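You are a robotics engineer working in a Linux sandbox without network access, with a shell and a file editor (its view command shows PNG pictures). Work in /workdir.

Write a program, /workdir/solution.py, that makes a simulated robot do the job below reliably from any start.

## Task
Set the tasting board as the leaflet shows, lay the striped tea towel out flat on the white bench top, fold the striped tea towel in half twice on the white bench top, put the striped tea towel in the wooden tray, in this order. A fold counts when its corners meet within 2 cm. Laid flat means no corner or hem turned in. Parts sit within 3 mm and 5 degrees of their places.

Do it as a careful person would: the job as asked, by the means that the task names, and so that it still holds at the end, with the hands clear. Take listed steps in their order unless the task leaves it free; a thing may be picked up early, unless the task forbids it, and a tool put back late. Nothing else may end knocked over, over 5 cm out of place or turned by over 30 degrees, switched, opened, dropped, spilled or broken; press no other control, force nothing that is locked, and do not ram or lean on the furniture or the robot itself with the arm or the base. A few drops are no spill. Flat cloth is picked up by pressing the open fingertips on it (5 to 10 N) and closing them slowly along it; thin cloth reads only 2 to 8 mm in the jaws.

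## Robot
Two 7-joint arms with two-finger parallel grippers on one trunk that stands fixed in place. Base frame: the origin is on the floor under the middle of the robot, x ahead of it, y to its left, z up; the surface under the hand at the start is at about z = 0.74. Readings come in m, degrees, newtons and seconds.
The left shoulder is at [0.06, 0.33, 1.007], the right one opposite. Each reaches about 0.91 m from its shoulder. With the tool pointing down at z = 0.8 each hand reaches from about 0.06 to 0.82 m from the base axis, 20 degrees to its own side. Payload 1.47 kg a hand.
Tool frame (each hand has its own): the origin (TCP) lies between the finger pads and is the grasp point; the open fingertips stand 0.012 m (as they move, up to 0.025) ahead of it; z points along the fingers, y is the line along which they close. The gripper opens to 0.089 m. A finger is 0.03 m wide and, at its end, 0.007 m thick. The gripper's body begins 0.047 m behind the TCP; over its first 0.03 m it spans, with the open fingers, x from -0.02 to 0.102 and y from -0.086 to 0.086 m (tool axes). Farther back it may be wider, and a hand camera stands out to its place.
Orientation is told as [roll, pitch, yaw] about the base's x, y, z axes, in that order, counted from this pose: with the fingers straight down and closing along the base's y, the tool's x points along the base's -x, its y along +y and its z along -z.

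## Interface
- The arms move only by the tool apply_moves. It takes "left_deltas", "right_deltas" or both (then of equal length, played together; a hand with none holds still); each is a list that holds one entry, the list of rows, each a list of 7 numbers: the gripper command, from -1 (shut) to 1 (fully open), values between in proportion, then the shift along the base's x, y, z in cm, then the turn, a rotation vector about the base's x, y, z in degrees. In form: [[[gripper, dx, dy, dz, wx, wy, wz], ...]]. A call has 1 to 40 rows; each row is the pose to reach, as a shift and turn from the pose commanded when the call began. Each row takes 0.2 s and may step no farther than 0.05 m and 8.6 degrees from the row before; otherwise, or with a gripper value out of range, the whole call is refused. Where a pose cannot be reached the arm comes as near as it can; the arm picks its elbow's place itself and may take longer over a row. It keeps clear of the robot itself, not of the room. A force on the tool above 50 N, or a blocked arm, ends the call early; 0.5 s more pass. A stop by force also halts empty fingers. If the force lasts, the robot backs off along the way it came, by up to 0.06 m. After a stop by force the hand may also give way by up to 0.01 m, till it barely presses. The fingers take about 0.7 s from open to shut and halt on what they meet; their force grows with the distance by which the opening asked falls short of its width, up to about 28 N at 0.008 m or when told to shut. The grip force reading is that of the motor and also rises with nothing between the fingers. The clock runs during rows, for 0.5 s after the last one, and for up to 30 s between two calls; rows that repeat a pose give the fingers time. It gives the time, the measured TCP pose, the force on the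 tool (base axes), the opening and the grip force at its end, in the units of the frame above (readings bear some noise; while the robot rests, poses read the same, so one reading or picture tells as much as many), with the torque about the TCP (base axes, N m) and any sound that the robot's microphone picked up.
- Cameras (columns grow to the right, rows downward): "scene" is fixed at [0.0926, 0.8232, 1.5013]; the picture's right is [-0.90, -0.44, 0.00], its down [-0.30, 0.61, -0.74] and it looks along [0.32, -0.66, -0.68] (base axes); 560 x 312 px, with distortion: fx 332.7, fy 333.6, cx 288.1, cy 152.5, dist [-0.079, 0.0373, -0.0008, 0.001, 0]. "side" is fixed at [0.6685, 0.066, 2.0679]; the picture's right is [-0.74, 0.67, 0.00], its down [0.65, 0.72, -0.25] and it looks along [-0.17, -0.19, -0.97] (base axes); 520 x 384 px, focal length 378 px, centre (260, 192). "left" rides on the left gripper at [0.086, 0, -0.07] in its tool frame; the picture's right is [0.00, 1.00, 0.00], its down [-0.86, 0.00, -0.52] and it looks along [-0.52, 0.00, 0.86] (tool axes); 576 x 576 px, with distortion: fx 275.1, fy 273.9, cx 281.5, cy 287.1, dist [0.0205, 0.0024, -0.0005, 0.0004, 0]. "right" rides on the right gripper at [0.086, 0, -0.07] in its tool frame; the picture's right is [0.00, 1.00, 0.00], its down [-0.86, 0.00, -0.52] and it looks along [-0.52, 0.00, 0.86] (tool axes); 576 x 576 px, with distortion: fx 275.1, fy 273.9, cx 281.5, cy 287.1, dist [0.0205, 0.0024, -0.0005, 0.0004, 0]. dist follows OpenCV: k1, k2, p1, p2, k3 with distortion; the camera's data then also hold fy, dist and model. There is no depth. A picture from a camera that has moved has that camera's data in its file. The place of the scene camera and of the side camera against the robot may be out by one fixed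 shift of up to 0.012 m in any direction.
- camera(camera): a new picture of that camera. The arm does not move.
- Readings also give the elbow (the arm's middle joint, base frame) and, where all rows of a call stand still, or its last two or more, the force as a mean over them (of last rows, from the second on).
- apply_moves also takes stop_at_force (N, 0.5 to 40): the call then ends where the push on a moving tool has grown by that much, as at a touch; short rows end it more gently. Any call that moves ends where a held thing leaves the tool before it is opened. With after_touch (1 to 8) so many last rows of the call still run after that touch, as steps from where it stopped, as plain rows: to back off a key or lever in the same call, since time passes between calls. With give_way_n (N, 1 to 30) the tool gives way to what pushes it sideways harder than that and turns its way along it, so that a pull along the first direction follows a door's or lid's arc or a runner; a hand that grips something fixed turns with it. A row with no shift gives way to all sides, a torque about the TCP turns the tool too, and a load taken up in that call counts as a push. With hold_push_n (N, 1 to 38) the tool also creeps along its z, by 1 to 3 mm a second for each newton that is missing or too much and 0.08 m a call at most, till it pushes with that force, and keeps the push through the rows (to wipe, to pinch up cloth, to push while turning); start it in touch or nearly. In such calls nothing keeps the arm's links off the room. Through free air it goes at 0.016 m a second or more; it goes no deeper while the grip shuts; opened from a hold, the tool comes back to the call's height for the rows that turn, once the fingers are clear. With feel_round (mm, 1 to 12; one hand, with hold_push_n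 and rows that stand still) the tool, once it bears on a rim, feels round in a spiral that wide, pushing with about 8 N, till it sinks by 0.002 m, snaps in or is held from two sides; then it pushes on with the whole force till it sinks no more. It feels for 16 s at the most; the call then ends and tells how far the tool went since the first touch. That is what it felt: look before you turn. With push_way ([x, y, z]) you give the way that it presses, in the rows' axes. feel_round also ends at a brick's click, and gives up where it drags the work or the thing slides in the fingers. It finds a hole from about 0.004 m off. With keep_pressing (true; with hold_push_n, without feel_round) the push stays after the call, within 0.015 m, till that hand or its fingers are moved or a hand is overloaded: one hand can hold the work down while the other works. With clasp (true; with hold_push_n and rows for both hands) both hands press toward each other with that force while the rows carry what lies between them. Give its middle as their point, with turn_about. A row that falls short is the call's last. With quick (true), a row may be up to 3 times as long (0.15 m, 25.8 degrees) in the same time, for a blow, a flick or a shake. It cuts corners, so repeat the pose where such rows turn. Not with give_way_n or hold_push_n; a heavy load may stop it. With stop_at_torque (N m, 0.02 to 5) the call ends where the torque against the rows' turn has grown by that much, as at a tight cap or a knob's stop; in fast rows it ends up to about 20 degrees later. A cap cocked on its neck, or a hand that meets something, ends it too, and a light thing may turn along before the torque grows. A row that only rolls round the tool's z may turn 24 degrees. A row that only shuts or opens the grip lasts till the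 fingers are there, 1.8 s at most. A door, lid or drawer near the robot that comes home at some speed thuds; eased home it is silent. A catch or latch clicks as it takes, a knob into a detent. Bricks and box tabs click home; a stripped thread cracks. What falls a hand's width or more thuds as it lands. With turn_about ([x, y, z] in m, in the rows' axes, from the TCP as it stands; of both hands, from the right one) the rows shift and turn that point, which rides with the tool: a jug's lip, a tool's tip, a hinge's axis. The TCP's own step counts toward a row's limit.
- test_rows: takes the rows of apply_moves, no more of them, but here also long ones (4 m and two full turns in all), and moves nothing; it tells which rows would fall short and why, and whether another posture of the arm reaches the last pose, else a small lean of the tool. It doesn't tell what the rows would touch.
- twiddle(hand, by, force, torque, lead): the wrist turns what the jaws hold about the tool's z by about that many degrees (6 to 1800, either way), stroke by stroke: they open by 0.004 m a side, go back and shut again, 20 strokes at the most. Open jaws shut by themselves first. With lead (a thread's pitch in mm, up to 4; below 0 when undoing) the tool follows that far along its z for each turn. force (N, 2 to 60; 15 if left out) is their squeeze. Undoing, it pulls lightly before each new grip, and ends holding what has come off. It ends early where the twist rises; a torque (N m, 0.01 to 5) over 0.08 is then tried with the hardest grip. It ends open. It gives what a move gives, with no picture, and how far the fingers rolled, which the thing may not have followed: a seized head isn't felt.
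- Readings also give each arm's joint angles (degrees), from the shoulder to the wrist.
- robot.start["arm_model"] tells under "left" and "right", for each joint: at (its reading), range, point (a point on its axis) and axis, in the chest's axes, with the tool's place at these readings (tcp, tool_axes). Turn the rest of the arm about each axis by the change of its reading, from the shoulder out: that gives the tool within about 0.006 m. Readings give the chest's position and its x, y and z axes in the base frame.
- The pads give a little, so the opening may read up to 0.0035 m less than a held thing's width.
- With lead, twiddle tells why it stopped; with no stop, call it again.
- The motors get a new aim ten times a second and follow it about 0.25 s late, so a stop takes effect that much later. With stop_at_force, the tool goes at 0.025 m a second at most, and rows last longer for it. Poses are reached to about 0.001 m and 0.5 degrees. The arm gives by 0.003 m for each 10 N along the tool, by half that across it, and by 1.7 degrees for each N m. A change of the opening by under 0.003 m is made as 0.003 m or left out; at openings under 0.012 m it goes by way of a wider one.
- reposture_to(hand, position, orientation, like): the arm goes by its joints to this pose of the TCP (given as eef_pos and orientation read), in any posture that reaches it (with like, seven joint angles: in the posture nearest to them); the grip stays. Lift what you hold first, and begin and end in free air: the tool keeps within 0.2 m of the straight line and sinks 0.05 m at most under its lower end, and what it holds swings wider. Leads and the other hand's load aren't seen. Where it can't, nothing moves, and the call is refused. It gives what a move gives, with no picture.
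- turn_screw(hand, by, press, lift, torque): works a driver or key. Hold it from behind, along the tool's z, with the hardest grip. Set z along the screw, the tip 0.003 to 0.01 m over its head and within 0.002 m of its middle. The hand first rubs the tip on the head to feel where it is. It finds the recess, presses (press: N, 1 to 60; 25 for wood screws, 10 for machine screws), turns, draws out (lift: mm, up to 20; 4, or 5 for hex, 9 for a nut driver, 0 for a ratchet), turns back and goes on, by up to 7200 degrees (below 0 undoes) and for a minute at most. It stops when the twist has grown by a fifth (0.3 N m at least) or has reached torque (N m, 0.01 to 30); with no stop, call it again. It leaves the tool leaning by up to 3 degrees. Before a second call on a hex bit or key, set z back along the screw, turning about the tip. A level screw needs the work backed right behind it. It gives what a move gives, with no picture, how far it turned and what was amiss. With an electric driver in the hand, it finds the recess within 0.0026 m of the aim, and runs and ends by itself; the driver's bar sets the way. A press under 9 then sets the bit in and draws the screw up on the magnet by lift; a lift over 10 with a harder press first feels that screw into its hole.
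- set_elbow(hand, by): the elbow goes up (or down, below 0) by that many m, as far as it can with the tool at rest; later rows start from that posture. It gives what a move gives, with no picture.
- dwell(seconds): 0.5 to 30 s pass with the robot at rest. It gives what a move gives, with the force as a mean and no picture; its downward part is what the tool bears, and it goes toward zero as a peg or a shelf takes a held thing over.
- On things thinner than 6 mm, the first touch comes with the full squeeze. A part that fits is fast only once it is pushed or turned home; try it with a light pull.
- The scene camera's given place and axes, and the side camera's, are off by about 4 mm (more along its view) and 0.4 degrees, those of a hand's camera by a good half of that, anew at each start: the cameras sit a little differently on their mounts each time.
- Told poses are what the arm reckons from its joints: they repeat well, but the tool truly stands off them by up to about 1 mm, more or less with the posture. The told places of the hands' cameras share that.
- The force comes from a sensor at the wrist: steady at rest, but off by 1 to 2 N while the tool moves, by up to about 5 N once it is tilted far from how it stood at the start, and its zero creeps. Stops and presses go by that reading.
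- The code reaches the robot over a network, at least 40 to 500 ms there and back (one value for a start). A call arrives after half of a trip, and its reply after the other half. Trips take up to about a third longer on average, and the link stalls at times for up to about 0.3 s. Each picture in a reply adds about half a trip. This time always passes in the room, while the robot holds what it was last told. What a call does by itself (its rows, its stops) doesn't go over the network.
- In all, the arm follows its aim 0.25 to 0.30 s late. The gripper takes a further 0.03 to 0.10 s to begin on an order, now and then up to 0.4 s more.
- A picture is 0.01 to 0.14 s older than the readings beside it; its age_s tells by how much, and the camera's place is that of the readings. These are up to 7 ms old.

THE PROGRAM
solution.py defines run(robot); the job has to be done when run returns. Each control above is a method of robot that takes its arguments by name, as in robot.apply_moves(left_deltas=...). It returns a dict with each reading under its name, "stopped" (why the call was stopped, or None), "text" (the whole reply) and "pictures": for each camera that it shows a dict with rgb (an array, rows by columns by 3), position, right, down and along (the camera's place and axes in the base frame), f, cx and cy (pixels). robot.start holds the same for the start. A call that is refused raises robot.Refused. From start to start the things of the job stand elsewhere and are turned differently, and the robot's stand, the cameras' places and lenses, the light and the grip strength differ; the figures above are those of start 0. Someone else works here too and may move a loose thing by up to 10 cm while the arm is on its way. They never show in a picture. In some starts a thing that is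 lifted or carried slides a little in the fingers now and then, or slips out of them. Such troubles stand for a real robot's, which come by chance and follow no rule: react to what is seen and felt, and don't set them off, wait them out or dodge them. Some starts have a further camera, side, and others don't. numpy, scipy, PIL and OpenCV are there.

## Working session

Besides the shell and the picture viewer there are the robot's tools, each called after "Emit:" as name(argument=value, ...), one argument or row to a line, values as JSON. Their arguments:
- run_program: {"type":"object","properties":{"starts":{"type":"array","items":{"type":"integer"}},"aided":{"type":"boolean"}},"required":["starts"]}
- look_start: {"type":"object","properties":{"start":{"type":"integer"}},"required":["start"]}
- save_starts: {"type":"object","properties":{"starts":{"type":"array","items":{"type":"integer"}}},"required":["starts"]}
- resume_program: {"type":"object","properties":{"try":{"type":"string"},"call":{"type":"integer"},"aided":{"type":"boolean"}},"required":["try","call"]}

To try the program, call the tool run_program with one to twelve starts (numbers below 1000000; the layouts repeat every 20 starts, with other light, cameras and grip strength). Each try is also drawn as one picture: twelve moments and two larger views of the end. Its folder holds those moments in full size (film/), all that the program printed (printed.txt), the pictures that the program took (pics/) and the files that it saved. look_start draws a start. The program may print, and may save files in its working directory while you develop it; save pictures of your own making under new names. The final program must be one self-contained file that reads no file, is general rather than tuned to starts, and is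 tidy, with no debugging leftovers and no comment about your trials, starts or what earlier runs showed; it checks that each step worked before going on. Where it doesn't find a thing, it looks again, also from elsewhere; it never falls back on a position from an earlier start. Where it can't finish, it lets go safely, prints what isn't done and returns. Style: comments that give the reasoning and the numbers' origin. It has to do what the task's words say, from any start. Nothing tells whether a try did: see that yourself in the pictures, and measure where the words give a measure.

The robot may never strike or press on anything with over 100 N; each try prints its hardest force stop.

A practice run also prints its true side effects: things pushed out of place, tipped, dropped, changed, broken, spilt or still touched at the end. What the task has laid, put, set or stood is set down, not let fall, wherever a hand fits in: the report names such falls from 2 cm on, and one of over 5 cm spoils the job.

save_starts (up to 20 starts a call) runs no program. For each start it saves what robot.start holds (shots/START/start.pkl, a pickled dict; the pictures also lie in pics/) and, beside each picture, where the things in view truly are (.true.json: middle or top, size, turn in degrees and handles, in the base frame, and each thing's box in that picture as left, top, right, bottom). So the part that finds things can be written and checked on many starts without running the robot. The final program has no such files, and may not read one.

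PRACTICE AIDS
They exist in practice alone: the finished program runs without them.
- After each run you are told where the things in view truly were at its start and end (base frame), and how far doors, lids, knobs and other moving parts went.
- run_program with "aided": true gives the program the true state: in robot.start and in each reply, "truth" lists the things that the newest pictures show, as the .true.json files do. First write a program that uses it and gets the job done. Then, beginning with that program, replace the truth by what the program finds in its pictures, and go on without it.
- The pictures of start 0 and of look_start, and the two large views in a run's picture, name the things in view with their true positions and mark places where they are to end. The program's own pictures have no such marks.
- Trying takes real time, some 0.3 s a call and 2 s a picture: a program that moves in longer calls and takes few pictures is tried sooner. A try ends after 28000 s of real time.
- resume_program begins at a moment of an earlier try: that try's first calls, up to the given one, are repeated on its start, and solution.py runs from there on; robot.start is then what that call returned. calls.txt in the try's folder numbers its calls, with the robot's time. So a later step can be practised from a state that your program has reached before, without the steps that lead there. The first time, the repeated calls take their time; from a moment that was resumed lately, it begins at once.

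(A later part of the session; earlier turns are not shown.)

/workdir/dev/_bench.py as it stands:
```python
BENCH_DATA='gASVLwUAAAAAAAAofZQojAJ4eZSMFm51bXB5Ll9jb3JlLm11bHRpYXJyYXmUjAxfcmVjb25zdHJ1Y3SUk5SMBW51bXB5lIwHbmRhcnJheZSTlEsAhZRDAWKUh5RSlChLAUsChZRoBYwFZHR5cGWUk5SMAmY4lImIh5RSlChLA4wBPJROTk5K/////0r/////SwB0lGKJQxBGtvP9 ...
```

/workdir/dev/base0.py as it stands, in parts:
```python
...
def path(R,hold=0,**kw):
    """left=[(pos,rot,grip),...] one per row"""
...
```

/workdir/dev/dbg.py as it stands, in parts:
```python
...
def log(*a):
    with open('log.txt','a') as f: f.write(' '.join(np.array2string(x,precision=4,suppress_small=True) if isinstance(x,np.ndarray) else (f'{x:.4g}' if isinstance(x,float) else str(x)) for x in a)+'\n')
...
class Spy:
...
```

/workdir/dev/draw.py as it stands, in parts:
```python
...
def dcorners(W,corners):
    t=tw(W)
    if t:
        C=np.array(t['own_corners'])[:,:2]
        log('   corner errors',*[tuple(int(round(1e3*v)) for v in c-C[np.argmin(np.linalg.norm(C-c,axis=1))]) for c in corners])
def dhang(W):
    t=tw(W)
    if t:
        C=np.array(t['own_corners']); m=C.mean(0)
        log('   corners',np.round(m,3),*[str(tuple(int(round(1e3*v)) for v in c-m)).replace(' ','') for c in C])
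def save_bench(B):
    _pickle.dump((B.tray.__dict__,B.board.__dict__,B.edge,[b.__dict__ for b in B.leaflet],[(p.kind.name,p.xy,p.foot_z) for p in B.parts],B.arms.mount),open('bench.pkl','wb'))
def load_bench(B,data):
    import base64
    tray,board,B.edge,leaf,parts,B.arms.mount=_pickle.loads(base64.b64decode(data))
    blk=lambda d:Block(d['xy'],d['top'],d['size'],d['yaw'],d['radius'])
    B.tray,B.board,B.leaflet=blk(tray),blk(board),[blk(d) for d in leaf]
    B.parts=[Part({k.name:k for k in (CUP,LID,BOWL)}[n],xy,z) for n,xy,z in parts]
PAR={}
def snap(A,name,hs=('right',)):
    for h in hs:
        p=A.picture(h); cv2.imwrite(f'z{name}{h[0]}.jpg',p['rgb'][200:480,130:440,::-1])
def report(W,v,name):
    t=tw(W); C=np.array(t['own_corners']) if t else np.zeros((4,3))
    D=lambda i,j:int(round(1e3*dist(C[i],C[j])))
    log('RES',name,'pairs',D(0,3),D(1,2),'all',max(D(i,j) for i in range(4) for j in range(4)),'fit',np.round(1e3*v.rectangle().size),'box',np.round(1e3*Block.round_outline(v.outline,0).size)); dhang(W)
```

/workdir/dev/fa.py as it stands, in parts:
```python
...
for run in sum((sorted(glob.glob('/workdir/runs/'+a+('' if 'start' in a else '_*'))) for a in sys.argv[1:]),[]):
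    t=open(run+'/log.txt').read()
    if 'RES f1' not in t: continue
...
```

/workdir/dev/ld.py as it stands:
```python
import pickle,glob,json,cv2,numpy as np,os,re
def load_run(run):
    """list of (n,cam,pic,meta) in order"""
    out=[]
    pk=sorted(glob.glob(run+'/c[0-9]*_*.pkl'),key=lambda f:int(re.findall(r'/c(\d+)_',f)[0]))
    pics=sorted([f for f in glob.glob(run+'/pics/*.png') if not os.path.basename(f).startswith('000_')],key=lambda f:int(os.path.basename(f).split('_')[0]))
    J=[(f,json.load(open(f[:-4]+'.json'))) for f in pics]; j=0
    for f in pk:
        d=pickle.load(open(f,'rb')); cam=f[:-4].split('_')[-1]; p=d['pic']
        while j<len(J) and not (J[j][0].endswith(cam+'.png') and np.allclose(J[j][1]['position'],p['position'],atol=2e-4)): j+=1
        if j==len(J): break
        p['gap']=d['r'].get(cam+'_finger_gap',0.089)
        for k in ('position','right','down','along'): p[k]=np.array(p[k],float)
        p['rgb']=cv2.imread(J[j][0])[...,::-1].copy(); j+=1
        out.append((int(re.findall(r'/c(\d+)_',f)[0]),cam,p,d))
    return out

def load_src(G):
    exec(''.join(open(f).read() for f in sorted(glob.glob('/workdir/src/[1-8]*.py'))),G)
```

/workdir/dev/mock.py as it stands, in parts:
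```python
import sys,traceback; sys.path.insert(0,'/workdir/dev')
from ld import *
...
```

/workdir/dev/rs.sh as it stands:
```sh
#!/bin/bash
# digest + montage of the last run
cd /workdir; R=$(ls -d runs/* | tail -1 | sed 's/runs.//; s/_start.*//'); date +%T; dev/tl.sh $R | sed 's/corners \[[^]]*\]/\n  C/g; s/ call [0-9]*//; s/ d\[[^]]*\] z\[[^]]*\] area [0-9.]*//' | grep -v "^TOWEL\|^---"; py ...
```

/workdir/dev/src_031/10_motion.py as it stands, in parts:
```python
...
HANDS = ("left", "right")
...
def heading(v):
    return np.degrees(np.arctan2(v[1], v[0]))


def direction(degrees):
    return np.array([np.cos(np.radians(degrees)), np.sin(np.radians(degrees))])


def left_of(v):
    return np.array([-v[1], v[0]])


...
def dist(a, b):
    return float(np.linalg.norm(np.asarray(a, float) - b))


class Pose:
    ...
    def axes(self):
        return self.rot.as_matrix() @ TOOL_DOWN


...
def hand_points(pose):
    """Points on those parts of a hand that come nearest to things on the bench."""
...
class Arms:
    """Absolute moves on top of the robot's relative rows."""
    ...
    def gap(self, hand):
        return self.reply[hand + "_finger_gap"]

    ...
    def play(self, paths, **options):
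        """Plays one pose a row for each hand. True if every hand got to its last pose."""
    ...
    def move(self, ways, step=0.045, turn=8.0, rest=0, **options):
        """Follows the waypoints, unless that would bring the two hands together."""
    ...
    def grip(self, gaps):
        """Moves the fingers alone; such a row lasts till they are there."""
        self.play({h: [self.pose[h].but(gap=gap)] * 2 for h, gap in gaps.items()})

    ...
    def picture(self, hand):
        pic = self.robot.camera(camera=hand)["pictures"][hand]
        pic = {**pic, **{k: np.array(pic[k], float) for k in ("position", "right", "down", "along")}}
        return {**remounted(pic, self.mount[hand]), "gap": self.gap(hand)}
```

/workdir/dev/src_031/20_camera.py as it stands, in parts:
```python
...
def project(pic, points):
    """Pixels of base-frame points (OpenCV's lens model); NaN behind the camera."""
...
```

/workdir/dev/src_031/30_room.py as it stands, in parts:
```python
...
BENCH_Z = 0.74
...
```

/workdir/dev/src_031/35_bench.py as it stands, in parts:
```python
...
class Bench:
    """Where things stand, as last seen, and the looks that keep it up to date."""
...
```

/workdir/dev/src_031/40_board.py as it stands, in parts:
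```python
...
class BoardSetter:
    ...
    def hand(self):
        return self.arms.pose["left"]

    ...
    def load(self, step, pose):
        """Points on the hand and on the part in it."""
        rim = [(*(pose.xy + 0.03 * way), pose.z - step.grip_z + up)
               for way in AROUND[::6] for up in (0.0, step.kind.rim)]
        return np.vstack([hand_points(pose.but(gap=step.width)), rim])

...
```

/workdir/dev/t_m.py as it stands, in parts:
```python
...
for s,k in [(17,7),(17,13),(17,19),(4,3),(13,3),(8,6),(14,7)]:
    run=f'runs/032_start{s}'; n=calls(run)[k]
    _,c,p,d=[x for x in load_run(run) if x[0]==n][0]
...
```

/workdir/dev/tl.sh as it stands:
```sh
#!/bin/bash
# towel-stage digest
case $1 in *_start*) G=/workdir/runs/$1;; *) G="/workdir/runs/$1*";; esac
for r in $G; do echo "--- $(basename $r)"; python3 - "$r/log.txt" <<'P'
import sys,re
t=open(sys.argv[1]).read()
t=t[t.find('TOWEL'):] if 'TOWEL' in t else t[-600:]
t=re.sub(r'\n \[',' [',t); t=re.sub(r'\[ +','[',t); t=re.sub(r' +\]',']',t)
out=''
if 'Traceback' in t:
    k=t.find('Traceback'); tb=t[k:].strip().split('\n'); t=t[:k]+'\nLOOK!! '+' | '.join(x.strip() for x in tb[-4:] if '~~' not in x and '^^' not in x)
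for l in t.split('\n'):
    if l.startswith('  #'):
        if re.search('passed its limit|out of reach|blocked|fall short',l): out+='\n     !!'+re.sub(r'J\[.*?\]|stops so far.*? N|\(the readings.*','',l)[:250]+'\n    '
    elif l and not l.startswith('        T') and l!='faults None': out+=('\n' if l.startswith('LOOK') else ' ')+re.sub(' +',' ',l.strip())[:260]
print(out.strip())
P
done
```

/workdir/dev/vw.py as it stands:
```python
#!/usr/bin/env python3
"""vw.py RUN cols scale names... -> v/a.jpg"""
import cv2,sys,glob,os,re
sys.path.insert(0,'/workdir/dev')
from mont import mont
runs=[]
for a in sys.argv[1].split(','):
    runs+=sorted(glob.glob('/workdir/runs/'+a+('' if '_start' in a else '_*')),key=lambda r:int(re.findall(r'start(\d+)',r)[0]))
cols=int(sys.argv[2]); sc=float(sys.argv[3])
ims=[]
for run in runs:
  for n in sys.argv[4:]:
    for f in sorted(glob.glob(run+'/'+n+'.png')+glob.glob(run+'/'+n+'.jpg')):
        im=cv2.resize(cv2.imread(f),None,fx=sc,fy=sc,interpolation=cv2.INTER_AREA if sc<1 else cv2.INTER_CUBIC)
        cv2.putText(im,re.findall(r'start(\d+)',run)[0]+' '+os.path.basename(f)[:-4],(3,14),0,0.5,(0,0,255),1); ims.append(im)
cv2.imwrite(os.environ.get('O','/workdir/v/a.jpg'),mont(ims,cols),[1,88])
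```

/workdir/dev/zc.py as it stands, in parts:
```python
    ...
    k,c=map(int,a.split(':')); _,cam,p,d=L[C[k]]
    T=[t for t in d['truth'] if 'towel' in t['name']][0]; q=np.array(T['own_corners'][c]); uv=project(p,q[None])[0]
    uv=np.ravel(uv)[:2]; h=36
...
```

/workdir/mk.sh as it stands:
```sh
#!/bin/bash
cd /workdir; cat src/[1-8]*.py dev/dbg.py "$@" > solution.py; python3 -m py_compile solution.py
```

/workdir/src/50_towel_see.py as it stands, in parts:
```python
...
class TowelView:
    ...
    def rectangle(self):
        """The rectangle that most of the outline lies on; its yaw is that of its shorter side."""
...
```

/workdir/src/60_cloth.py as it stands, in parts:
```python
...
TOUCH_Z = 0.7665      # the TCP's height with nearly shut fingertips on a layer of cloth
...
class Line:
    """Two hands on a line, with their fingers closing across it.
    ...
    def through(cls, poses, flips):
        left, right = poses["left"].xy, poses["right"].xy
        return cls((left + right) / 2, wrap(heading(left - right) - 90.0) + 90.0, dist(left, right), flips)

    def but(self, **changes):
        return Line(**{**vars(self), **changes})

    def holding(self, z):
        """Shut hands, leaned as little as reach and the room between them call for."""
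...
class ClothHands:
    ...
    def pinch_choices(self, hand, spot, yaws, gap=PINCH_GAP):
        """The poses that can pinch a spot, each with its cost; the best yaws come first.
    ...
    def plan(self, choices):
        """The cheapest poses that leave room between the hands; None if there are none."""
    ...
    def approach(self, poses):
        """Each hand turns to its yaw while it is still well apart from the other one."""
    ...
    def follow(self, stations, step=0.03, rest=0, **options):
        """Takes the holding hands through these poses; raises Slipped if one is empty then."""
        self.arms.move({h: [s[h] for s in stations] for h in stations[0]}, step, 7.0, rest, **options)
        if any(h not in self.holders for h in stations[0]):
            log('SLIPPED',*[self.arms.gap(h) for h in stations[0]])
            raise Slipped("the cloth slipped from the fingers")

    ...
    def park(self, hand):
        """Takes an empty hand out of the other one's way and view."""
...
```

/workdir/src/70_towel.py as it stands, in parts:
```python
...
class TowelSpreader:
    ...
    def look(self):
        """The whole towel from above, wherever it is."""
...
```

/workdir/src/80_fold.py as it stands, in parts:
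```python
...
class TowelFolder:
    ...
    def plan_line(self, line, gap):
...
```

```bash
cd /workdir; for s in 3 8 9 13 14 18; do echo $s; grep -A12 "corner errors" runs/032_start$s/log.txt | sed 's/J\[[^]]*\]//g; s/[0-9.]*s\/[0-9]* apply//' | grep -E "corner err|hold_push" | cut -c1-250; done; python3 - <<'P'
import sys; sys.argv=['x']; sys.path.insert(0,'/workdir/dev')
from mock import *
for s in (3,8,9,13,14,18):
    run=f'runs/032_start{s}'; t=open(run+'/log.txt').read(); n=int(re.findall(r'#(\d+) camera',t[:t.find('corner errors')])[-1])
    d=pickle.load(open(glob.glob(f'{run}/c{n:03d}_*.pkl')[0],'rb')); T=[x for x in d['truth'] if 'towel' in x['name'] and 'own_corners' in x][0]
    C=np.array(T['own_corners']); print(s,C.tolist(),'mids',np.round((C[0]+C[3])/2,4)[:2],np.round((C[1]+C[2])/2,4)[:2],[round(1e3*dist(C[i],C[j])) for i,j in ((0,1),(2,3),(1,2),(3,0),(0,2),(1,3))],T['top_z'])
P
```

```text
3
   corner errors (2, 5) (-2, 4) (-7, 0) (-3, 0)
  #219  {'hold_push_n': 7} l n12 [0.463, -0.103, 0.7659] [-0.3, -0.1, 90.2] F[0.4, -0.6, 7.0] g0.0041/3.7  r n12 [0.4643, -0.3509, 0.7664] [-0.2, -0.1, 90.2] F[0.4, -1.0, 8.1] g0.0032/3.6  
8
   corner errors (0, 2) (-3, 0) (0, -3) (5, -2)
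  #179  {'hold_push_n': 7} l n12 [0.5036, -0.0262, 0.7657] [-0.1, 0.0, 95.3] F[-2.6, 0.3, 7.3] g0.0029/4.5  r n12 [0.5282, -0.2736, 0.7665] [-0.2, -0.1, 95.4] F[-0.4, -0.2, 6.8] g0.0029/5.6  
9
   corner errors (0, -1) (-6, 4) (0, -4) (7, -2)
  #195  {'hold_push_n': 7} l n12 [0.5465, -0.0852, 0.7661] [-0.2, -0.1, 91.7] F[-1.3, -0.2, 6.7] g0.004/2.5  r n12 [0.5576, -0.3305, 0.766] [-0.2, 0.3, 92.1] F[0.3, -0.4, 6.1] g0.0036/3.1  
13
   corner errors (1, 1) (-9, 3) (0, -8) (7, -6)
  #197  {'hold_push_n': 7} l n12 [0.5436, 0.045, 0.7662] [-0.3, 0.1, 96.1] F[-2.2, 0.3, 7.6] g0.0031/3.5  r n12 [0.5717, -0.1986, 0.7667] [-0.2, -0.2, 96.5] F[0.2, -1.1, 6.6] g0.0031/5.9  
14
   corner errors (-1, 0) (-7, 3) (3, -2) (5, -5)
  #203  {'hold_push_n': 7} l n12 [0.5072, -0.0434, 0.7668] [0.0, 0.2, 94.2] F[-1.1, -0.8, 6.2] g0.0031/4.1  r n12 [0.526, -0.2903, 0.7661] [-0.5, 0.2, 94.4] F[1.0, -0.2, 7.0] g0.0025/16.3  
18
   corner errors (4, 3) (-1, -5) (-2, -2) (3, -3)
  #207  {'hold_push_n': 7} l n12 [0.4207, -0.0031, 0.7662] [0.1, 0.1, 89.2] F[-0.2, 0.9, 6.0] g0.0029/3.7  r n12 [0.4186, -0.2538, 0.7663] [0.1, 0.0, 89.8] F[0.0, -0.1, 6.6] g0.0029/3.9  
3 [[0.266, -0.376, 0.741], [0.27, -0.084, 0.752], [0.663, -0.082, 0.741], [0.66, -0.373, 0.745]] mids [ 0.463  -0.3745] [ 0.4665 -0.083 ] [292, 291, 393, 394, 494, 485] 0.752
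8 [[0.697, 0.016, 0.747], [0.728, -0.274, 0.746], [0.334, -0.313, 0.741], [0.302, -0.022, 0.741]] mids [ 0.4995 -0.003 ] [ 0.531  -0.2935] [292, 293, 396, 397, 490, 495] 0.747
9 [[0.345, -0.07, 0.745], [0.362, -0.356, 0.742], [0.756, -0.346, 0.742], [0.739, -0.054, 0.743]] mids [ 0.542 -0.062] [ 0.559 -0.351] [287, 292, 394, 394, 495, 483] 0.747
13 [[0.341, 0.05, 0.742], [0.379, -0.24, 0.741], [0.774, -0.199, 0.741], [0.733, 0.095, 0.743]] mids [0.537  0.0725] [ 0.5765 -0.2195] [292, 297, 397, 395, 499, 487] 0.745
14 [[0.305, -0.033, 0.741], [0.333, -0.324, 0.743], [0.729, -0.297, 0.743], [0.697, -0.007, 0.744]] mids [ 0.501 -0.02 ] [ 0.531  -0.3105] [292, 292, 397, 393, 499, 483] 0.746
18 [[0.614, -0.27, 0.745], [0.618, 0.017, 0.741], [0.222, 0.021, 0.742], [0.218, -0.274, 0.741]] mids [ 0.416 -0.272] [0.42  0.019] [287, 295, 396, 396, 488, 495] 0.746
```

```bash
cd /workdir; cat > dev/r4.py <<'P'
def tipped(line,tip,up,way,roll):
    out={}
    for h,p in line.but(middle=tip).holding(TOUCH_Z+up).items():
        p=p.but(lean=p.lean-roll*way); p=p.but(xy=p.xy+0.025*np.sin(np.radians(roll))*way)
        out[h]=p.but(z=p.z+BENCH_Z+0.002+up-hand_points(p.but(gap=0.004))[:,2].min())
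    return out
def grip2(F,shape):
    A,H=F.arms,F.hands; P=PAR
    along=shape.axes[0]*np.sign(shape.axes[0,0]); gap=P['gap']
    line=Line(shape.xy+P['off']*left_of(along),heading(along),shape.size[0]-2*P['inset'],{"left":180.0,"right":0.0})
    poses=F.plan_line(line,gap); H.approach(poses)
    sh={'right':P['sr'],'left':P['sl']}
    A.play({h:[A.pose[h].but(gap=gap*s,xy=A.pose[h].xy+(0.0002*(k%2)*(k>3),0)) for k,s in enumerate(sh[h])] for h in HANDS},hold_push_n=P['push'])
    log('pinched',*[A.gap(h) for h in HANDS]); dhang(F.spreader); snap(A,'1',HANDS)
    H.follow([line.holding(0.82),line.holding(0.92)],step=0.02,rest=1)
    return line
def lay2(F,line,end,way,roll,drag,low=0.006):
    H=F.hands; L=0.118
    H.follow([tipped(line,end-(L+drag+0.01)*way,L+0.025,way,0)],step=0.025,rest=3); dhang(F.spreader)
    H.follow([tipped(line,end-b*way,u,way,r) for b,u,r in ((L+drag-0.02,L-0.02,0.15*roll),(drag+0.03,0.03,0.8*roll),(drag,low,roll),(0,low,roll))],step=0.02,rest=1); log('lay',roll,drag); dhang(F.spreader)
def run(robot):
    S=Spy(robot); A=Arms(S); B=Bench(A); load_bench(B,BENCH_DATA); save_bench(B); A.mount['right']=np.array([-0.001,0.0004,-0.0002,-0.0018,-0.0004,0.0004])
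    PAR.update(gap=0.058,off=0.0058,inset=0.019,push=8,sr=(1,1,1,1,0.85,0.7,0.55,0.45,0.35,0.25,0.1,0,0,0,0),sl=(1,1,1,1,1,1,1,0.85,0.7,0.55,0.4,0.25,0,0,0)); log(PAR)
    try:
        W=TowelSpreader(B); log('TOWEL call',S.n,'origin',W.origin,'mid',W.middle)
        F=TowelFolder(W); H=W.hands
        v=W.look(); report(W,v,'f1')
        line=grip2(F,v.rectangle()).but(heading=90.0); way=direction(180); end=W.origin+(0.08,0.19)
        for k,(roll,drag) in enumerate(((0,0.0),(0,0.04),(45,0.0),(45,0.04))):
            if k: H.follow([tipped(line,end-0.07*way,0.08,way,roll/2)],step=0.025)
            lay2(F,line,end,way,roll,drag)
        snap(A,'2',HANDS)
        A.grip({h:0.02 for h in HANDS}); log('open'); dhang(W)
        A.move({h:[A.pose[h].but(xy=A.pose[h].xy+0.035*way,z=A.pose[h].z+0.02),A.pose[h].but(xy=A.pose[h].xy+0.04*way,z=A.pose[h].z+0.08)] for h in HANDS},step=0.015)
        A.move({h:A.pose[h].but(lean=(0,0),z=0.9) for h in HANDS})
        v=W.look(); report(W,v,'f2')
    except Exception as e:
        import traceback; log(traceback.format_exc())
P
./mk.sh dev/draw.py dev/_bench.py dev/r4.py
```

```text
(no output)
```

Emit:
resume_program(
  try="032_start8",
  call=189,
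  aided=true,
)

```text
start 8: the program ran to its end; ended at 604 s after 62 calls; force stops 0; side effects: none; picture: runs/035_start8/film.png
truly, at the start (base frame, m): tasting board middle [0.524, 0.118, 0.749], turned 106.0 degrees; brewing cup middle [0.497, 0.322, 0.768], turned -82.0 degrees; china lid middle [0.433, 0.419, 0.754], turned 178.0 degrees; tasting bowl middle [0.361, 0.05, 0.759], turned -70.0 degrees; tasting bowl middle [0.383, 0.283, 0.759], turned 55.0 degrees; tasting bowl middle [0.608, 0.324, 0.759], turned -44.0 degrees; striped tea towel middle [0.513, -0.127, 0.759], its own corners [[0.415, -0.148, 0.741], [0.499, -0.173, 0.741], [0.575, -0.02, 0.742], [0.468, -0.05, 0.741]], 21% lying open; white bench top top [0.646, -0.11, 0.74], turned -90.0 degrees; towel tray top [0.486, -0.47, 0.745], turned -90.0 degrees; leaflet middle [0.84, 0.258, 0.873], turned -93.0 degrees
truly, at the end (base frame, m): tasting board middle [0.523, 0.118, 0.749], turned 106.0 degrees; brewing cup middle [0.499, 0.073, 0.779], turned -79.0 degrees; china lid middle [0.499, 0.073, 0.814], turned -180.0 degrees; tasting bowl middle [0.546, 0.162, 0.771], turned -46.0 degrees; tasting bowl middle [0.567, 0.093, 0.771], turned -178.0 degrees; tasting bowl middle [0.479, 0.142, 0.771], turned 45.0 degrees; striped tea towel middle [0.472, -0.194, 0.749], its own corners [[0.485, -0.078, 0.741], [0.524, -0.069, 0.751], [0.588, -0.17, 0.743], [0.435, -0.193, 0.741]], 34% lying open; white bench top top [0.646, -0.11, 0.74], turned -90.0 degrees; towel tray top [0.486, -0.47, 0.745], turned -90.0 degrees; wooden tray middle [0.486, -0.47, 0.752], turned -90.0 degrees
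```

```bash
cd /workdir; dev/rs.sh 5 0.85 'z*' o02 | grep -v "^  C"; python3 dev/fa.py 035
```

```text
11:41:55
LOOK 1 open 0.51 top 0.755 RES f1 pairs 6 8 all 296 fit [196. 292.] box [200. 296.] 
     !!  #24 560.0s/275 apply  l n8 [0.3618, -0.087, 0.7825] [44.8, -0.2, -89.6] F[-0.9, 0.8, -1.5] g0.02/0.1  r n8 [0.3723, -0.247, 0.7776] [-45.4, 0.0, 89.7] F[-1.5, -0.6, 0.2] g0.0197/0.0  right hand out of reach, approached as far as the arm can: row 2 
    
     !!  #25 561.5s/281 apply  l n7 [0.3616, -0.0871, 0.8117] [33.8, -0.3, -89.7] F[-1.1, 0.7, -1.2] g0.02/0.1  r n7 [0.3722, -0.2463, 0.7987] [-38.0, -0.2, 89.7] F[-1.2, -0.3, 0.1] g0.0197/0.0  right hand out of reach, approached as far as the arm can: row
    
     !!  #26 562.6s/283 apply  l n3 [0.3616, -0.0871, 0.8264] [33.7, -0.3, -89.7] F[-1.1, 0.4, -1.0] g0.02/0.1  r n3 [0.3722, -0.2471, 0.7995] [-37.5, -0.1, 89.7] F[-1.2, -0.4, 0.1] g0.0197/0.1  right hand out of reach, approached as far as the arm can: row
    
     !!  #31 574.4s/296 apply  r n3 [0.3724, -0.2469, 0.7994] [-37.5, -0.1, 89.7] F[-1.0, -0.7, 0.1] g0.0197/0.1  right hand out of reach, approached as far as the arm can: row 1 (row 1: the arm would meet the robot's body; short by 0.018 m and 2.0 degrees)
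    
     !!  #32 575.5s/297 apply  r n5 [0.3724, -0.2469, 0.7994] [-37.5, -0.1, 89.7] F[-1.1, -0.7, -0.2] g0.0197/0.1  right hand out of reach, approached as far as the arm can: row 1 (row 1: the arm would meet the robot's body; short by 0.02 m and 2.0 degrees)
    
     !!  #33 576.6s/298 apply  r n3 [0.3724, -0.2469, 0.7994] [-37.5, -0.1, 89.7] F[-1.2, -0.6, 0.2] g0.0197/0.0  right hand out of reach, approached as far as the arm can: row 1 (row 1: the arm would meet the robot's body; short by 0.018 m and 1.0 degrees)
    
     !!  #34 577.7s/300 apply  r n16 [0.3724, -0.2469, 0.7994] [-37.5, -0.1, 89.7] F[-1.1, -0.8, 0.3] g0.0197/0.0  right hand out of reach, approached as far as the arm can: row 1 (row 1: the arm would meet the robot's body; short by 0.021 m and 2.0 degrees
    
     !!  #35 579.1s/301 apply  r n3 [0.3724, -0.2469, 0.7994] [-37.5, -0.1, 89.7] F[-1.3, -0.6, 0.1] g0.0887/0.0  right hand out of reach, approached as far as the arm can: row 1 (row 1: the arm would meet the robot's body; short by 0.018 m and 1.0 degrees)
    
     !!  #36 580.2s/304 apply  r n20 [0.3724, -0.2469, 0.7994] [-37.5, -0.1, 89.7] F[-1.2, -0.4, 0.0] g0.0887/0.0  right hand out of reach, approached as far as the arm can: row 1 (row 1: the arm would meet the robot's body; short by 0.022 m and 2.0 degrees
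    
     !!  #38 582.0s/307 apply  r n3 [0.3724, -0.2469, 0.7994] [-37.5, -0.1, 89.7] F[-1.2, -0.7, 0.3] g0.0887/0.1  right hand out of reach, approached as far as the arm can: row 1 (row 1: the arm would meet the robot's body; short by 0.018 m and 1.0 degrees)
    
     !!  #39 583.1s/308 apply  r n5 [0.3724, -0.2469, 0.7994] [-37.5, -0.1, 89.7] F[-0.9, -0.8, 0.4] g0.0887/0.1  right hand out of reach, approached as far as the arm can: row 1 (row 1: the arm would meet the robot's body; short by 0.02 m and 2.0 degrees) 
    
     !!  #40 584.1s/309 apply  r n3 [0.3724, -0.2469, 0.7994] [-37.5, -0.1, 89.7] F[-1.1, -0.4, 0.2] g0.0887/0.2  right hand out of reach, approached as far as the arm can: row 1 (row 1: the arm would meet the robot's body; short by 0.018 m and 1.0 degrees)
    
     !!  #41 585.2s/311 apply  r n16 [0.3724, -0.2469, 0.7994] [-37.5, -0.1, 89.7] F[-1.1, -0.7, 0.1] g0.0887/0.1  right hand out of reach, approached as far as the arm can: row 1 (row 1: the arm would meet the robot's body; short by 0.021 m and 2.0 degrees
    
     !!  #42 586.7s/313 apply  r n3 [0.3724, -0.2469, 0.7994] [-37.5, -0.1, 89.7] F[-1.1, -0.8, 0.3] g0.0887/0.1  right hand out of reach, approached as far as the arm can: row 1 (row 1: the arm would meet the robot's body; short by 0.018 m and 1.0 degrees)
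    
     !!  #43 587.8s/315 apply  r n20 [0.3724, -0.2469, 0.7994] [-37.5, -0.1, 89.7] F[-0.8, -0.3, 0.1] g0.0887/0.0  right hand out of reach, approached as far as the arm can: row 1 (row 1: the arm would meet the robot's body; short by 0.022 m and 2.0 degrees
    
     !!  #45 589.5s/318 apply  r n3 [0.3724, -0.2469, 0.7994] [-37.5, -0.1, 89.7] F[-1.1, -0.8, 0.1] g0.0887/0.0  right hand out of reach, approached as far as the arm can: row 1 (row 1: the arm would meet the robot's body; short by 0.018 m and 1.0 degrees)
    
     !!  #46 590.6s/319 apply  r n5 [0.3724, -0.2469, 0.7994] [-37.5, -0.1, 89.7] F[-1.1, -0.8, -0.1] g0.0887/0.0  right hand out of reach, approached as far as the arm can: row 1 (row 1: the arm would meet the robot's body; short by 0.02 m and 2.0 degrees)
    
     !!  #47 591.7s/320 apply  r n3 [0.3724, -0.2469, 0.7994] [-37.5, -0.1, 89.7] F[-1.2, -0.5, 0.1] g0.0887/0.1  right hand out of reach, approached as far as the arm can: row 1 (row 1: the arm would meet the robot's body; short by 0.018 m and 1.0 degrees)
    
     !!  #48 592.8s/324 apply  r n16 [0.3724, -0.2469, 0.7994] [-37.5, -0.1, 89.7] F[-1.1, -0.7, 0.1] g0.0887/0.0  right hand out of reach, approached as far as the arm can: row 1 (row 1: the arm would meet the robot's body; short by 0.021 m and 2.0 degrees
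    
     !!  #49 594.3s/326 apply  r n3 [0.3724, -0.2468, 0.7994] [-37.5, -0.1, 89.7] F[-1.2, -0.5, 0.1] g0.0887/0.1  right hand out of reach, approached as far as the arm can: row 1 (row 1: the arm would meet the robot's body; short by 0.018 m and 1.0 degrees)
    
     !!  #50 595.4s/328 apply  r n20 [0.3724, -0.2469, 0.7994] [-37.5, -0.1, 89.7] F[-1.1, -0.7, 0.1] g0.0887/0.1  right hand out of reach, approached as far as the arm can: row 1 (row 1: the arm would meet the robot's body; short by 0.022 m and 2.0 degrees
    
     !!  #52 597.1s/331 apply  r n3 [0.3724, -0.2469, 0.7994] [-37.5, -0.1, 89.7] F[-0.9, -0.5, 0.0] g0.0887/0.1  right hand out of reach, approached as far as the arm can: row 1 (row 1: the arm would meet the robot's body; short by 0.018 m and 1.0 degrees)
    
     !!  #53 598.3s/332 apply  r n5 [0.3724, -0.2469, 0.7994] [-37.5, -0.1, 89.7] F[-1.2, -0.6, 0.3] g0.0887/0.1  right hand out of reach, approached as far as the arm can: row 1 (row 1: the arm would meet the robot's body; short by 0.02 m and 2.0 degrees) 
    
     !!  #54 599.4s/333 apply  r n3 [0.3724, -0.2469, 0.7994] [-37.5, -0.1, 89.7] F[-1.5, -0.5, 0.2] g0.0887/0.1  right hand out of reach, approached as far as the arm can: row 1 (row 1: the arm would meet the robot's body; short by 0.018 m and 1.0 degrees)
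    
     !!  #55 600.5s/336 apply  r n16 [0.3724, -0.2469, 0.7994] [-37.5, -0.1, 89.7] F[-1.0, -0.8, 0.2] g0.0887/0.1  right hand out of reach, approached as far as the arm can: row 1 (row 1: the arm would meet the robot's body; short by 0.021 m and 2.0 degrees
    
     !!  #56 601.9s/337 apply  r n3 [0.3724, -0.2469, 0.7994] [-37.5, -0.1, 89.7] F[-1.3, -0.7, -0.1] g0.0887/0.1  right hand out of reach, approached as far as the arm can: row 1 (row 1: the arm would meet the robot's body; short by 0.018 m and 1.0 degrees
    
     !!  #57 603.0s/338 apply  r n20 [0.3724, -0.2469, 0.7994] [-37.5, -0.1, 89.7] F[-1.2, -0.6, -0.1] g0.0887/0.0  right hand out of reach, approached as far as the arm can: row 1 (row 1: the arm would meet the robot's body; short by 0.022 m and 2.0 degree
    
LOOK 2 open 0.34 top 0.779 NOT WHOLE RES f2 pairs 125 120 all 155 fit [175. 224.] box [191. 271.] 
035_start8
  f1        147,  3       148, -3      -147, -2      -148,  2     (order: bottom..top)
   moved    -20,  1,  0   -14, -2,  0    26,  1,  0    26,  1, -1  pinched 0.0119 0.0107
   rel       19, 57,  0    70,-22,-10   -50,-54,-13   -39, 19, 22 
   moved   -154,-23, -7   -82,-75, -1    41,-148,  1    63,-56, -6  lay 0 0
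   rel       22, 64, -1    50,-12,-11   -41,-84,-14   -30, 32, 25 
   moved   -148,-19, -6   -84,-62,  0    59,-160,  1    75,-53, -6  lay 0 0.04
   rel       12, 62, -1    65,  3,-11   -41,-96,-14   -37, 31, 26 
   rel        4, 60,  0    82,  8,  2   -35,-84, -1   -50, 16, -1  lay 45 0
   rel       12, 65, -3    53, -0, -9   -35,-109,-13   -31, 45, 25 
   rel      -15, 59,  7    90,  3, -1   -30,-94, -3   -45, 32, -3  lay 45 0.04
   rel      -15, 58,  8    91,  3, -1   -30,-94, -3   -45, 32, -3  open
   rel      -15, 58,  7    91,  3, -1   -30,-94, -3   -45, 32, -3  RES f2 pairs 125 120 all 155 fit [175. 224.] box [191. 271.]
```

```bash
cd /workdir; sed -i "s/        if re.search('passed its limit|out of reach|blocked|fall short',l): out+=/        if out.count('!!')<2 and re.search('passed its limit|out of reach|blocked|fall short',l): out+=/" dev/tl.sh
cat > dev/r5.py <<'P'
def run(robot):
    S=Spy(robot); A=Arms(S); B=Bench(A); load_bench(B,BENCH_DATA); save_bench(B); A.mount['right']=np.array([-0.001,0.0004,-0.0002,-0.0018,-0.0004,0.0004])
    try:
        W=TowelSpreader(B); log('TOWEL call',S.n,'origin',W.origin,'mid',W.middle)
        F=TowelFolder(W); H=W.hands
        v=W.look(); report(W,v,'f1'); shape=v.rectangle(); H.park('right')
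        along=shape.axes[0]*np.sign(shape.axes[0,0]); gap=0.056
        for k,(off,push) in enumerate(((0,7),(6,7),(-6,7),(3,7),(-3,7),(0,14),(6,14),(0,22))):
            spot=shape.xy+1e-3*off*left_of(along)+(shape.size[0]/2-0.019)*along
            p=H.plan({'left':H.pinch_choices('left',spot,[heading(along)+180],gap)})['left']
            if k==0: H.approach({'left':p})
            else: A.move({'left':p.but(z=p.z+0.01)},step=0.01,rest=1)
            row=lambda ss:{'left':[A.pose['left'].but(gap=gap*s,xy=A.pose['left'].xy+(0.0002*(j%2),0)) for j,s in enumerate(ss)]}
            A.play(row((1,1,1,1,0.85,0.7,0.55,0.4,0.25,0,0,0)),hold_push_n=push)
            log('p',off,push,A.gap('left')); dhang(W); snap(A,f'{k}a',('left',))
            A.play(row((0,0.25,0.4,0.55,0.7,0.85,1,1,1)),hold_push_n=5); log('undone'); dhang(W)
            A.move({'left':A.pose['left'].but(z=p.z+0.012)},step=0.01)
            if k in (0,7): snap(A,f'{k}b',('left',))
    except Exception as e:
        import traceback; log(traceback.format_exc())
P
./mk.sh dev/draw.py dev/_bench.py dev/r5.py
```

```text
(no output)
```

Emit:
resume_program(
  try="032_start8",
  call=189,
  aided=true,
)

```text
start 8: the program ran to its end; ended at 614 s after 47 calls; force stops 0; side effects: none; picture: runs/036_start8/film.png
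truly, at the start (base frame, m): tasting board middle [0.524, 0.118, 0.749], turned 106.0 degrees; brewing cup middle [0.497, 0.322, 0.768], turned -82.0 degrees; china lid middle [0.433, 0.419, 0.754], turned 178.0 degrees; tasting bowl middle [0.361, 0.05, 0.759], turned -70.0 degrees; tasting bowl middle [0.383, 0.283, 0.759], turned 55.0 degrees; tasting bowl middle [0.608, 0.324, 0.759], turned -44.0 degrees; striped tea towel middle [0.513, -0.127, 0.759], its own corners [[0.415, -0.148, 0.741], [0.499, -0.173, 0.741], [0.575, -0.02, 0.742], [0.468, -0.05, 0.741]], 21% lying open; white bench top top [0.646, -0.11, 0.74], turned -90.0 degrees; towel tray top [0.486, -0.47, 0.745], turned -90.0 degrees; leaflet middle [0.84, 0.258, 0.873], turned -93.0 degrees
truly, at the end (base frame, m): tasting board middle [0.523, 0.118, 0.749], turned 106.0 degrees; brewing cup middle [0.499, 0.073, 0.779], turned -79.0 degrees; china lid middle [0.499, 0.073, 0.814], turned -180.0 degrees; tasting bowl middle [0.546, 0.162, 0.771], turned -46.0 degrees; tasting bowl middle [0.567, 0.093, 0.771], turned -178.0 degrees; tasting bowl middle [0.479, 0.142, 0.771], turned 45.0 degrees; striped tea towel middle [0.501, -0.134, 0.743], its own corners [[0.439, 0.02, 0.756], [0.663, -0.107, 0.748], [0.67, -0.13, 0.745], [0.426, 0.017, 0.743]], 49% lying open; white bench top top [0.646, -0.11, 0.74], turned -90.0 degrees; towel tray top [0.486, -0.47, 0.745], turned -90.0 degrees; wooden tray middle [0.486, -0.47, 0.752], turned -90.0 degrees
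```

```bash
cd /workdir; dev/rs.sh 5 1.0 'z*' | grep -v "^  C"; python3 dev/fa.py 036
```

```text
11:51:25
LOOK 1 open 0.51 top 0.755 RES f1 pairs 6 8 all 296 fit [196. 292.] box [200. 296.] 
036_start8
  f1        147,  3       148, -3      -147, -2      -148,  2     (order: bottom..top)
   moved    -31, 16, -2   -18, 11,  0    23, 14, -1    23, 14,  0  p 0 7 0.0043
   moved    -11,  9, -2     2,  1,  0     8,  6, -1     6,  5,  2  undone
   moved    -35, 20, -2   -15, 12,  0    32, 23,  0    31, 23,  2  p 6 7 0.0075
   moved    -14, 12, -2     3,  1,  0    11, 13,  0    10, 13,  2  undone
   moved    -29, 19, -2   -12,  9,  0    33, 24,  0    31, 23,  2  p -6 7 0.0119
   moved    -10, 10, -2     4,  0,  0    13, 14,  0    11, 13,  3  undone
   moved    -37, 20, -2   -19, 12,  0    34, 23, -1    37, 26,  1  p 3 7 0.0041
   moved    -18, 14, -2    -2,  5,  0     7, 11, -1     9, 14,  3  undone
   moved    -32, 21, -2   -14, 13,  0    30, 23,  0    40, 28,  0  p -3 7 0.0055
   moved    -14, 13, -2     2,  2,  0     9, 13, -1    17, 18,  2  undone
   moved    -28, 21, -2   -11, 11,  0    35, 25,  0    47, 27,  9  p 0 14 0.0067
   moved    -13, 13, -2     3,  3,  0     9, 13,  0    19, 17,  9  undone
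   moved    -36, 23, -2   -17, 14,  0    31, 25,  0    42, 28, 10  p 6 14 0.0043
   moved    -22, 18, -2    -5,  9,  0     3, 13,  0    13, 18,  9  undone
   moved    -40, 27, -2   -21, 17,  0    32, 28,  0    43, 30, 10  p 0 22 0.0119
   moved    -21, 20, -2    -5, 10,  0     6, 14,  0    16, 18, 10  undone
```

View /workdir/v/a.jpg

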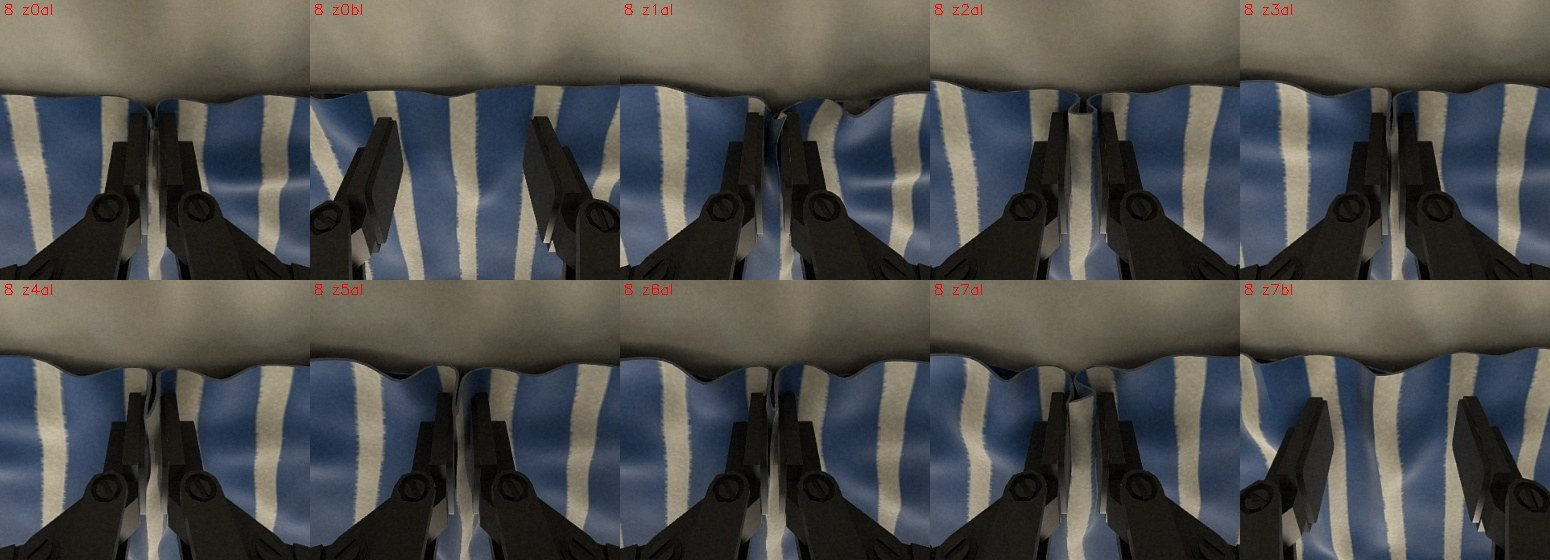

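```bash
cd /workdir; python3 - <<'P'
t=open('dev/r4.py').read()
t=t.replace("def grip2(",'''def stripe_off(A,hand,across):
    """offset (along across) of the white stripe's middle nearest to the TCP"""
    pic=A.picture(hand); pose=A.pose[hand]; tip=pose.xy+0.025*pose.axes[:2,2]
    s=np.arange(-0.022,0.0221,0.0002); prof=0
    for u in (-0.006,-0.003,0,0.003,0.006):
        P=np.column_stack([tip+np.outer(s,across)+u*left_of(across),np.full(len(s),BENCH_Z+0.005)])
        uv=project(pic,P).astype(np.float32); c=cv2.remap(pic['rgb'].astype(np.float32),uv[None,:,0],uv[None,:,1],cv2.INTER_LINEAR)[0]
        prof=prof+c[:,0]/(c[:,2]+1)/5
    k=int(0.0116/0.0002); sc=np.convolve(prof,np.ones(k)/k,'valid'); m=s[np.argmax(sc)]+0.0058
    w=s[(prof>(prof.max()+prof.min())/2)&(abs(s-m)<0.012)]; log('stripe',hand[0],m,np.ptp(w),w.mean()); return w.mean()
def grip2(''')
t=t.replace("poses=F.plan_line(line,gap); H.approach(poses)","""poses=F.plan_line(line,gap); H.approach(poses); across=left_of(along)
    poses={h:p.but(xy=p.xy+(stripe_off(A,h,across)+P['side']*0.0058)*across) for h,p in poses.items()}
    A.move({h:p.but(z=p.z+0.006) for h,p in poses.items()},step=0.01,rest=1); line=Line.through(poses,line.flips)""")
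t=t.replace("off=0.0058","off=0.0,side=1").replace("sr=(1,1,1,1,0.85,0.7,0.55,0.45,0.35,0.25,0.1,0,0,0,0),sl=(1,1,1,1,1,1,1,0.85,0.7,0.55,0.4,0.25,0,0,0)","sr=(1,1,1,1,0.85,0.7,0.55,0.4,0.25,0,0,0),sl=(1,1,1,1,0.85,0.7,0.55,0.4,0.25,0,0,0)")
t=t.replace("W.origin+(0.08,0.19)","W.origin+(0.2,0.19)").replace("push=8","push=7")
open('dev/r4.py','w').write(t)
P
./mk.sh dev/draw.py dev/_bench.py dev/r4.py
```

```text
(no output)
```

Emit:
resume_program(
  try="032_start8",
  call=189,
  aided=true,
)

```text
start 8: the program ran to its end; ended at 588 s after 36 calls; force stops 0; side effects: none; picture: runs/037_start8/film.png
truly, at the start (base frame, m): tasting board middle [0.524, 0.118, 0.749], turned 106.0 degrees; brewing cup middle [0.497, 0.322, 0.768], turned -82.0 degrees; china lid middle [0.433, 0.419, 0.754], turned 178.0 degrees; tasting bowl middle [0.361, 0.05, 0.759], turned -70.0 degrees; tasting bowl middle [0.383, 0.283, 0.759], turned 55.0 degrees; tasting bowl middle [0.608, 0.324, 0.759], turned -44.0 degrees; striped tea towel middle [0.513, -0.127, 0.759], its own corners [[0.415, -0.148, 0.741], [0.499, -0.173, 0.741], [0.575, -0.02, 0.742], [0.468, -0.05, 0.741]], 21% lying open; white bench top top [0.646, -0.11, 0.74], turned -90.0 degrees; towel tray top [0.486, -0.47, 0.745], turned -90.0 degrees; leaflet middle [0.84, 0.258, 0.873], turned -93.0 degrees
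truly, at the end (base frame, m): tasting board middle [0.523, 0.118, 0.749], turned 106.0 degrees; brewing cup middle [0.499, 0.073, 0.779], turned -79.0 degrees; china lid middle [0.499, 0.073, 0.814], turned -180.0 degrees; tasting bowl middle [0.546, 0.162, 0.771], turned -46.0 degrees; tasting bowl middle [0.567, 0.093, 0.771], turned -178.0 degrees; tasting bowl middle [0.479, 0.142, 0.771], turned 45.0 degrees; striped tea towel middle [0.565, -0.165, 0.745], its own corners [[0.607, -0.061, 0.741], [0.632, -0.067, 0.747], [0.665, -0.096, 0.743], [0.627, -0.066, 0.741]], 27% lying open; white bench top top [0.646, -0.11, 0.74], turned -90.0 degrees; towel tray top [0.486, -0.47, 0.745], turned -90.0 degrees
```

```bash
cd /workdir; dev/rs.sh 5 0.85 'z*' o02 | grep -v "^  C"; python3 dev/fa.py 037; grep stripe runs/037*/log.txt
```

```text
12:00:00
LOOK 1 open 0.51 top 0.755 RES f1 pairs 6 8 all 296 fit [196. 292.] box [200. 296.] 
LOOK 2 open 0.27 top 0.774 RES f2 pairs 21 44 all 68 fit [149. 196.] box [166. 207.] 
037_start8
  f1        147,  3       148, -3      -147, -2      -148,  2     (order: bottom..top)
   moved    -26,  1, -1   -25,  3,  0    28, -1,  0    28, -1, -1  stripe l -0.0038 0.0124 -0.004 stripe r -0.0064 0.0126 -0.0065 pinched 0.0081 0.0041
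   rel       29, 26,  9     3,-21,-24    -7,  5,  3   -25,-10, 11 
   rel        5, 12, 13    11,-17, -5     6,  2, -4   -22,  3, -5  lay 0 0
   rel       22, 17, 13     4,-17,-25     3,  7,  5   -29, -7,  8 
   rel       -3,  8,  4    36, -5,  0    -5, -1, -2   -28, -3, -2  lay 0 0.04
   rel       11, 14, 10    26,-11,-22    -4,  4,  4   -33, -8,  8 
   rel       -3,  7,  2    38, -5,  0    -9, -1, -2   -26, -1, -2  lay 45 0
   rel       14, 13, 11    24,-10,-24    -3,  8,  6   -35,-11,  7 
   rel       -3,  5,  4    39, -6,  0    -9,  3, -2   -27, -2, -2  lay 45 0.04
   rel       -2,  5,  3    40, -5,  0    -9,  3, -2   -29, -3, -2  open
   rel       -3,  4,  4    40, -4,  0    -8,  3, -2   -28, -3, -2  RES f2 pairs 21 44 all 68 fit [149. 196.] box [166. 207.]
stripe l -0.0038 0.0124 -0.004
stripe r -0.0064 0.0126 -0.0065
```

View /workdir/v/a.jpg

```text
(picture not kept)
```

```bash
cd /workdir; python3 - <<'P'
import sys; sys.argv=['x']; sys.path.insert(0,'/workdir/dev')
from mock import *
for s in (3,8,13,18):
    run=f'runs/032_start{s}'; t=open(run+'/log.txt').read(); n=int(re.findall(r'#(\d+) camera',t[:t.find('corner errors')])[-2])
    _,c,p,d=[x for x in load_run(run) if x[0]==n][0]; T=[x for x in d['truth'] if 'own_corners' in x][0]; C=np.array(T['own_corners'])
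    a,b=(C[0]+C[3])/2,(C[1]+C[2])/2; a[2]=b[2]=0.7415; u=(b-a)/dist(a,b); s_=np.arange(-0.01,0.305,0.0002); v=(C[3]-C[0])/0.395; v[2]=0
    prof=0
    for k in np.linspace(-0.06,0.06,13):
        uv=project(p,a+k*v+np.outer(s_,u)).astype(np.float32); prof=prof+cv2.remap(p['rgb'].astype(np.float32),uv[None,:,0],uv[None,:,1],cv2.INTER_LINEAR)[0][:,0]
    w=prof>(prof.max()+prof.min())/2; print(s,round(dist(a,b),4),np.round(1e3*s_[1:][w[1:]!=w[:-1]],1))
P
```

```text
3 0.2915 [  5.2  31.6  43.8  70.8  82.4 109.6 121.8 148.6 160.6 187.8 200.  226.4
 237.8 264.6 276.  293.2]
8 0.2922 [  3.   29.8  42.2  69.4  81.4 108.2 120.  146.2 158.4 186.  198.2 225.2
 237.2 264.4 276.  293.6]
13 0.2947 [  6.8  33.8  46.   72.4  84.4 110.4 122.6 148.8 160.4 187.6 199.8 225.8
 238.  265.8 276.8 295.6]
18 0.291 [ -2.4  25.   37.2  64.6  76.8 103.8 116.4 143.2 155.  182.  194.4 221.2
 233.8 261.2 273.6 290.8]
```

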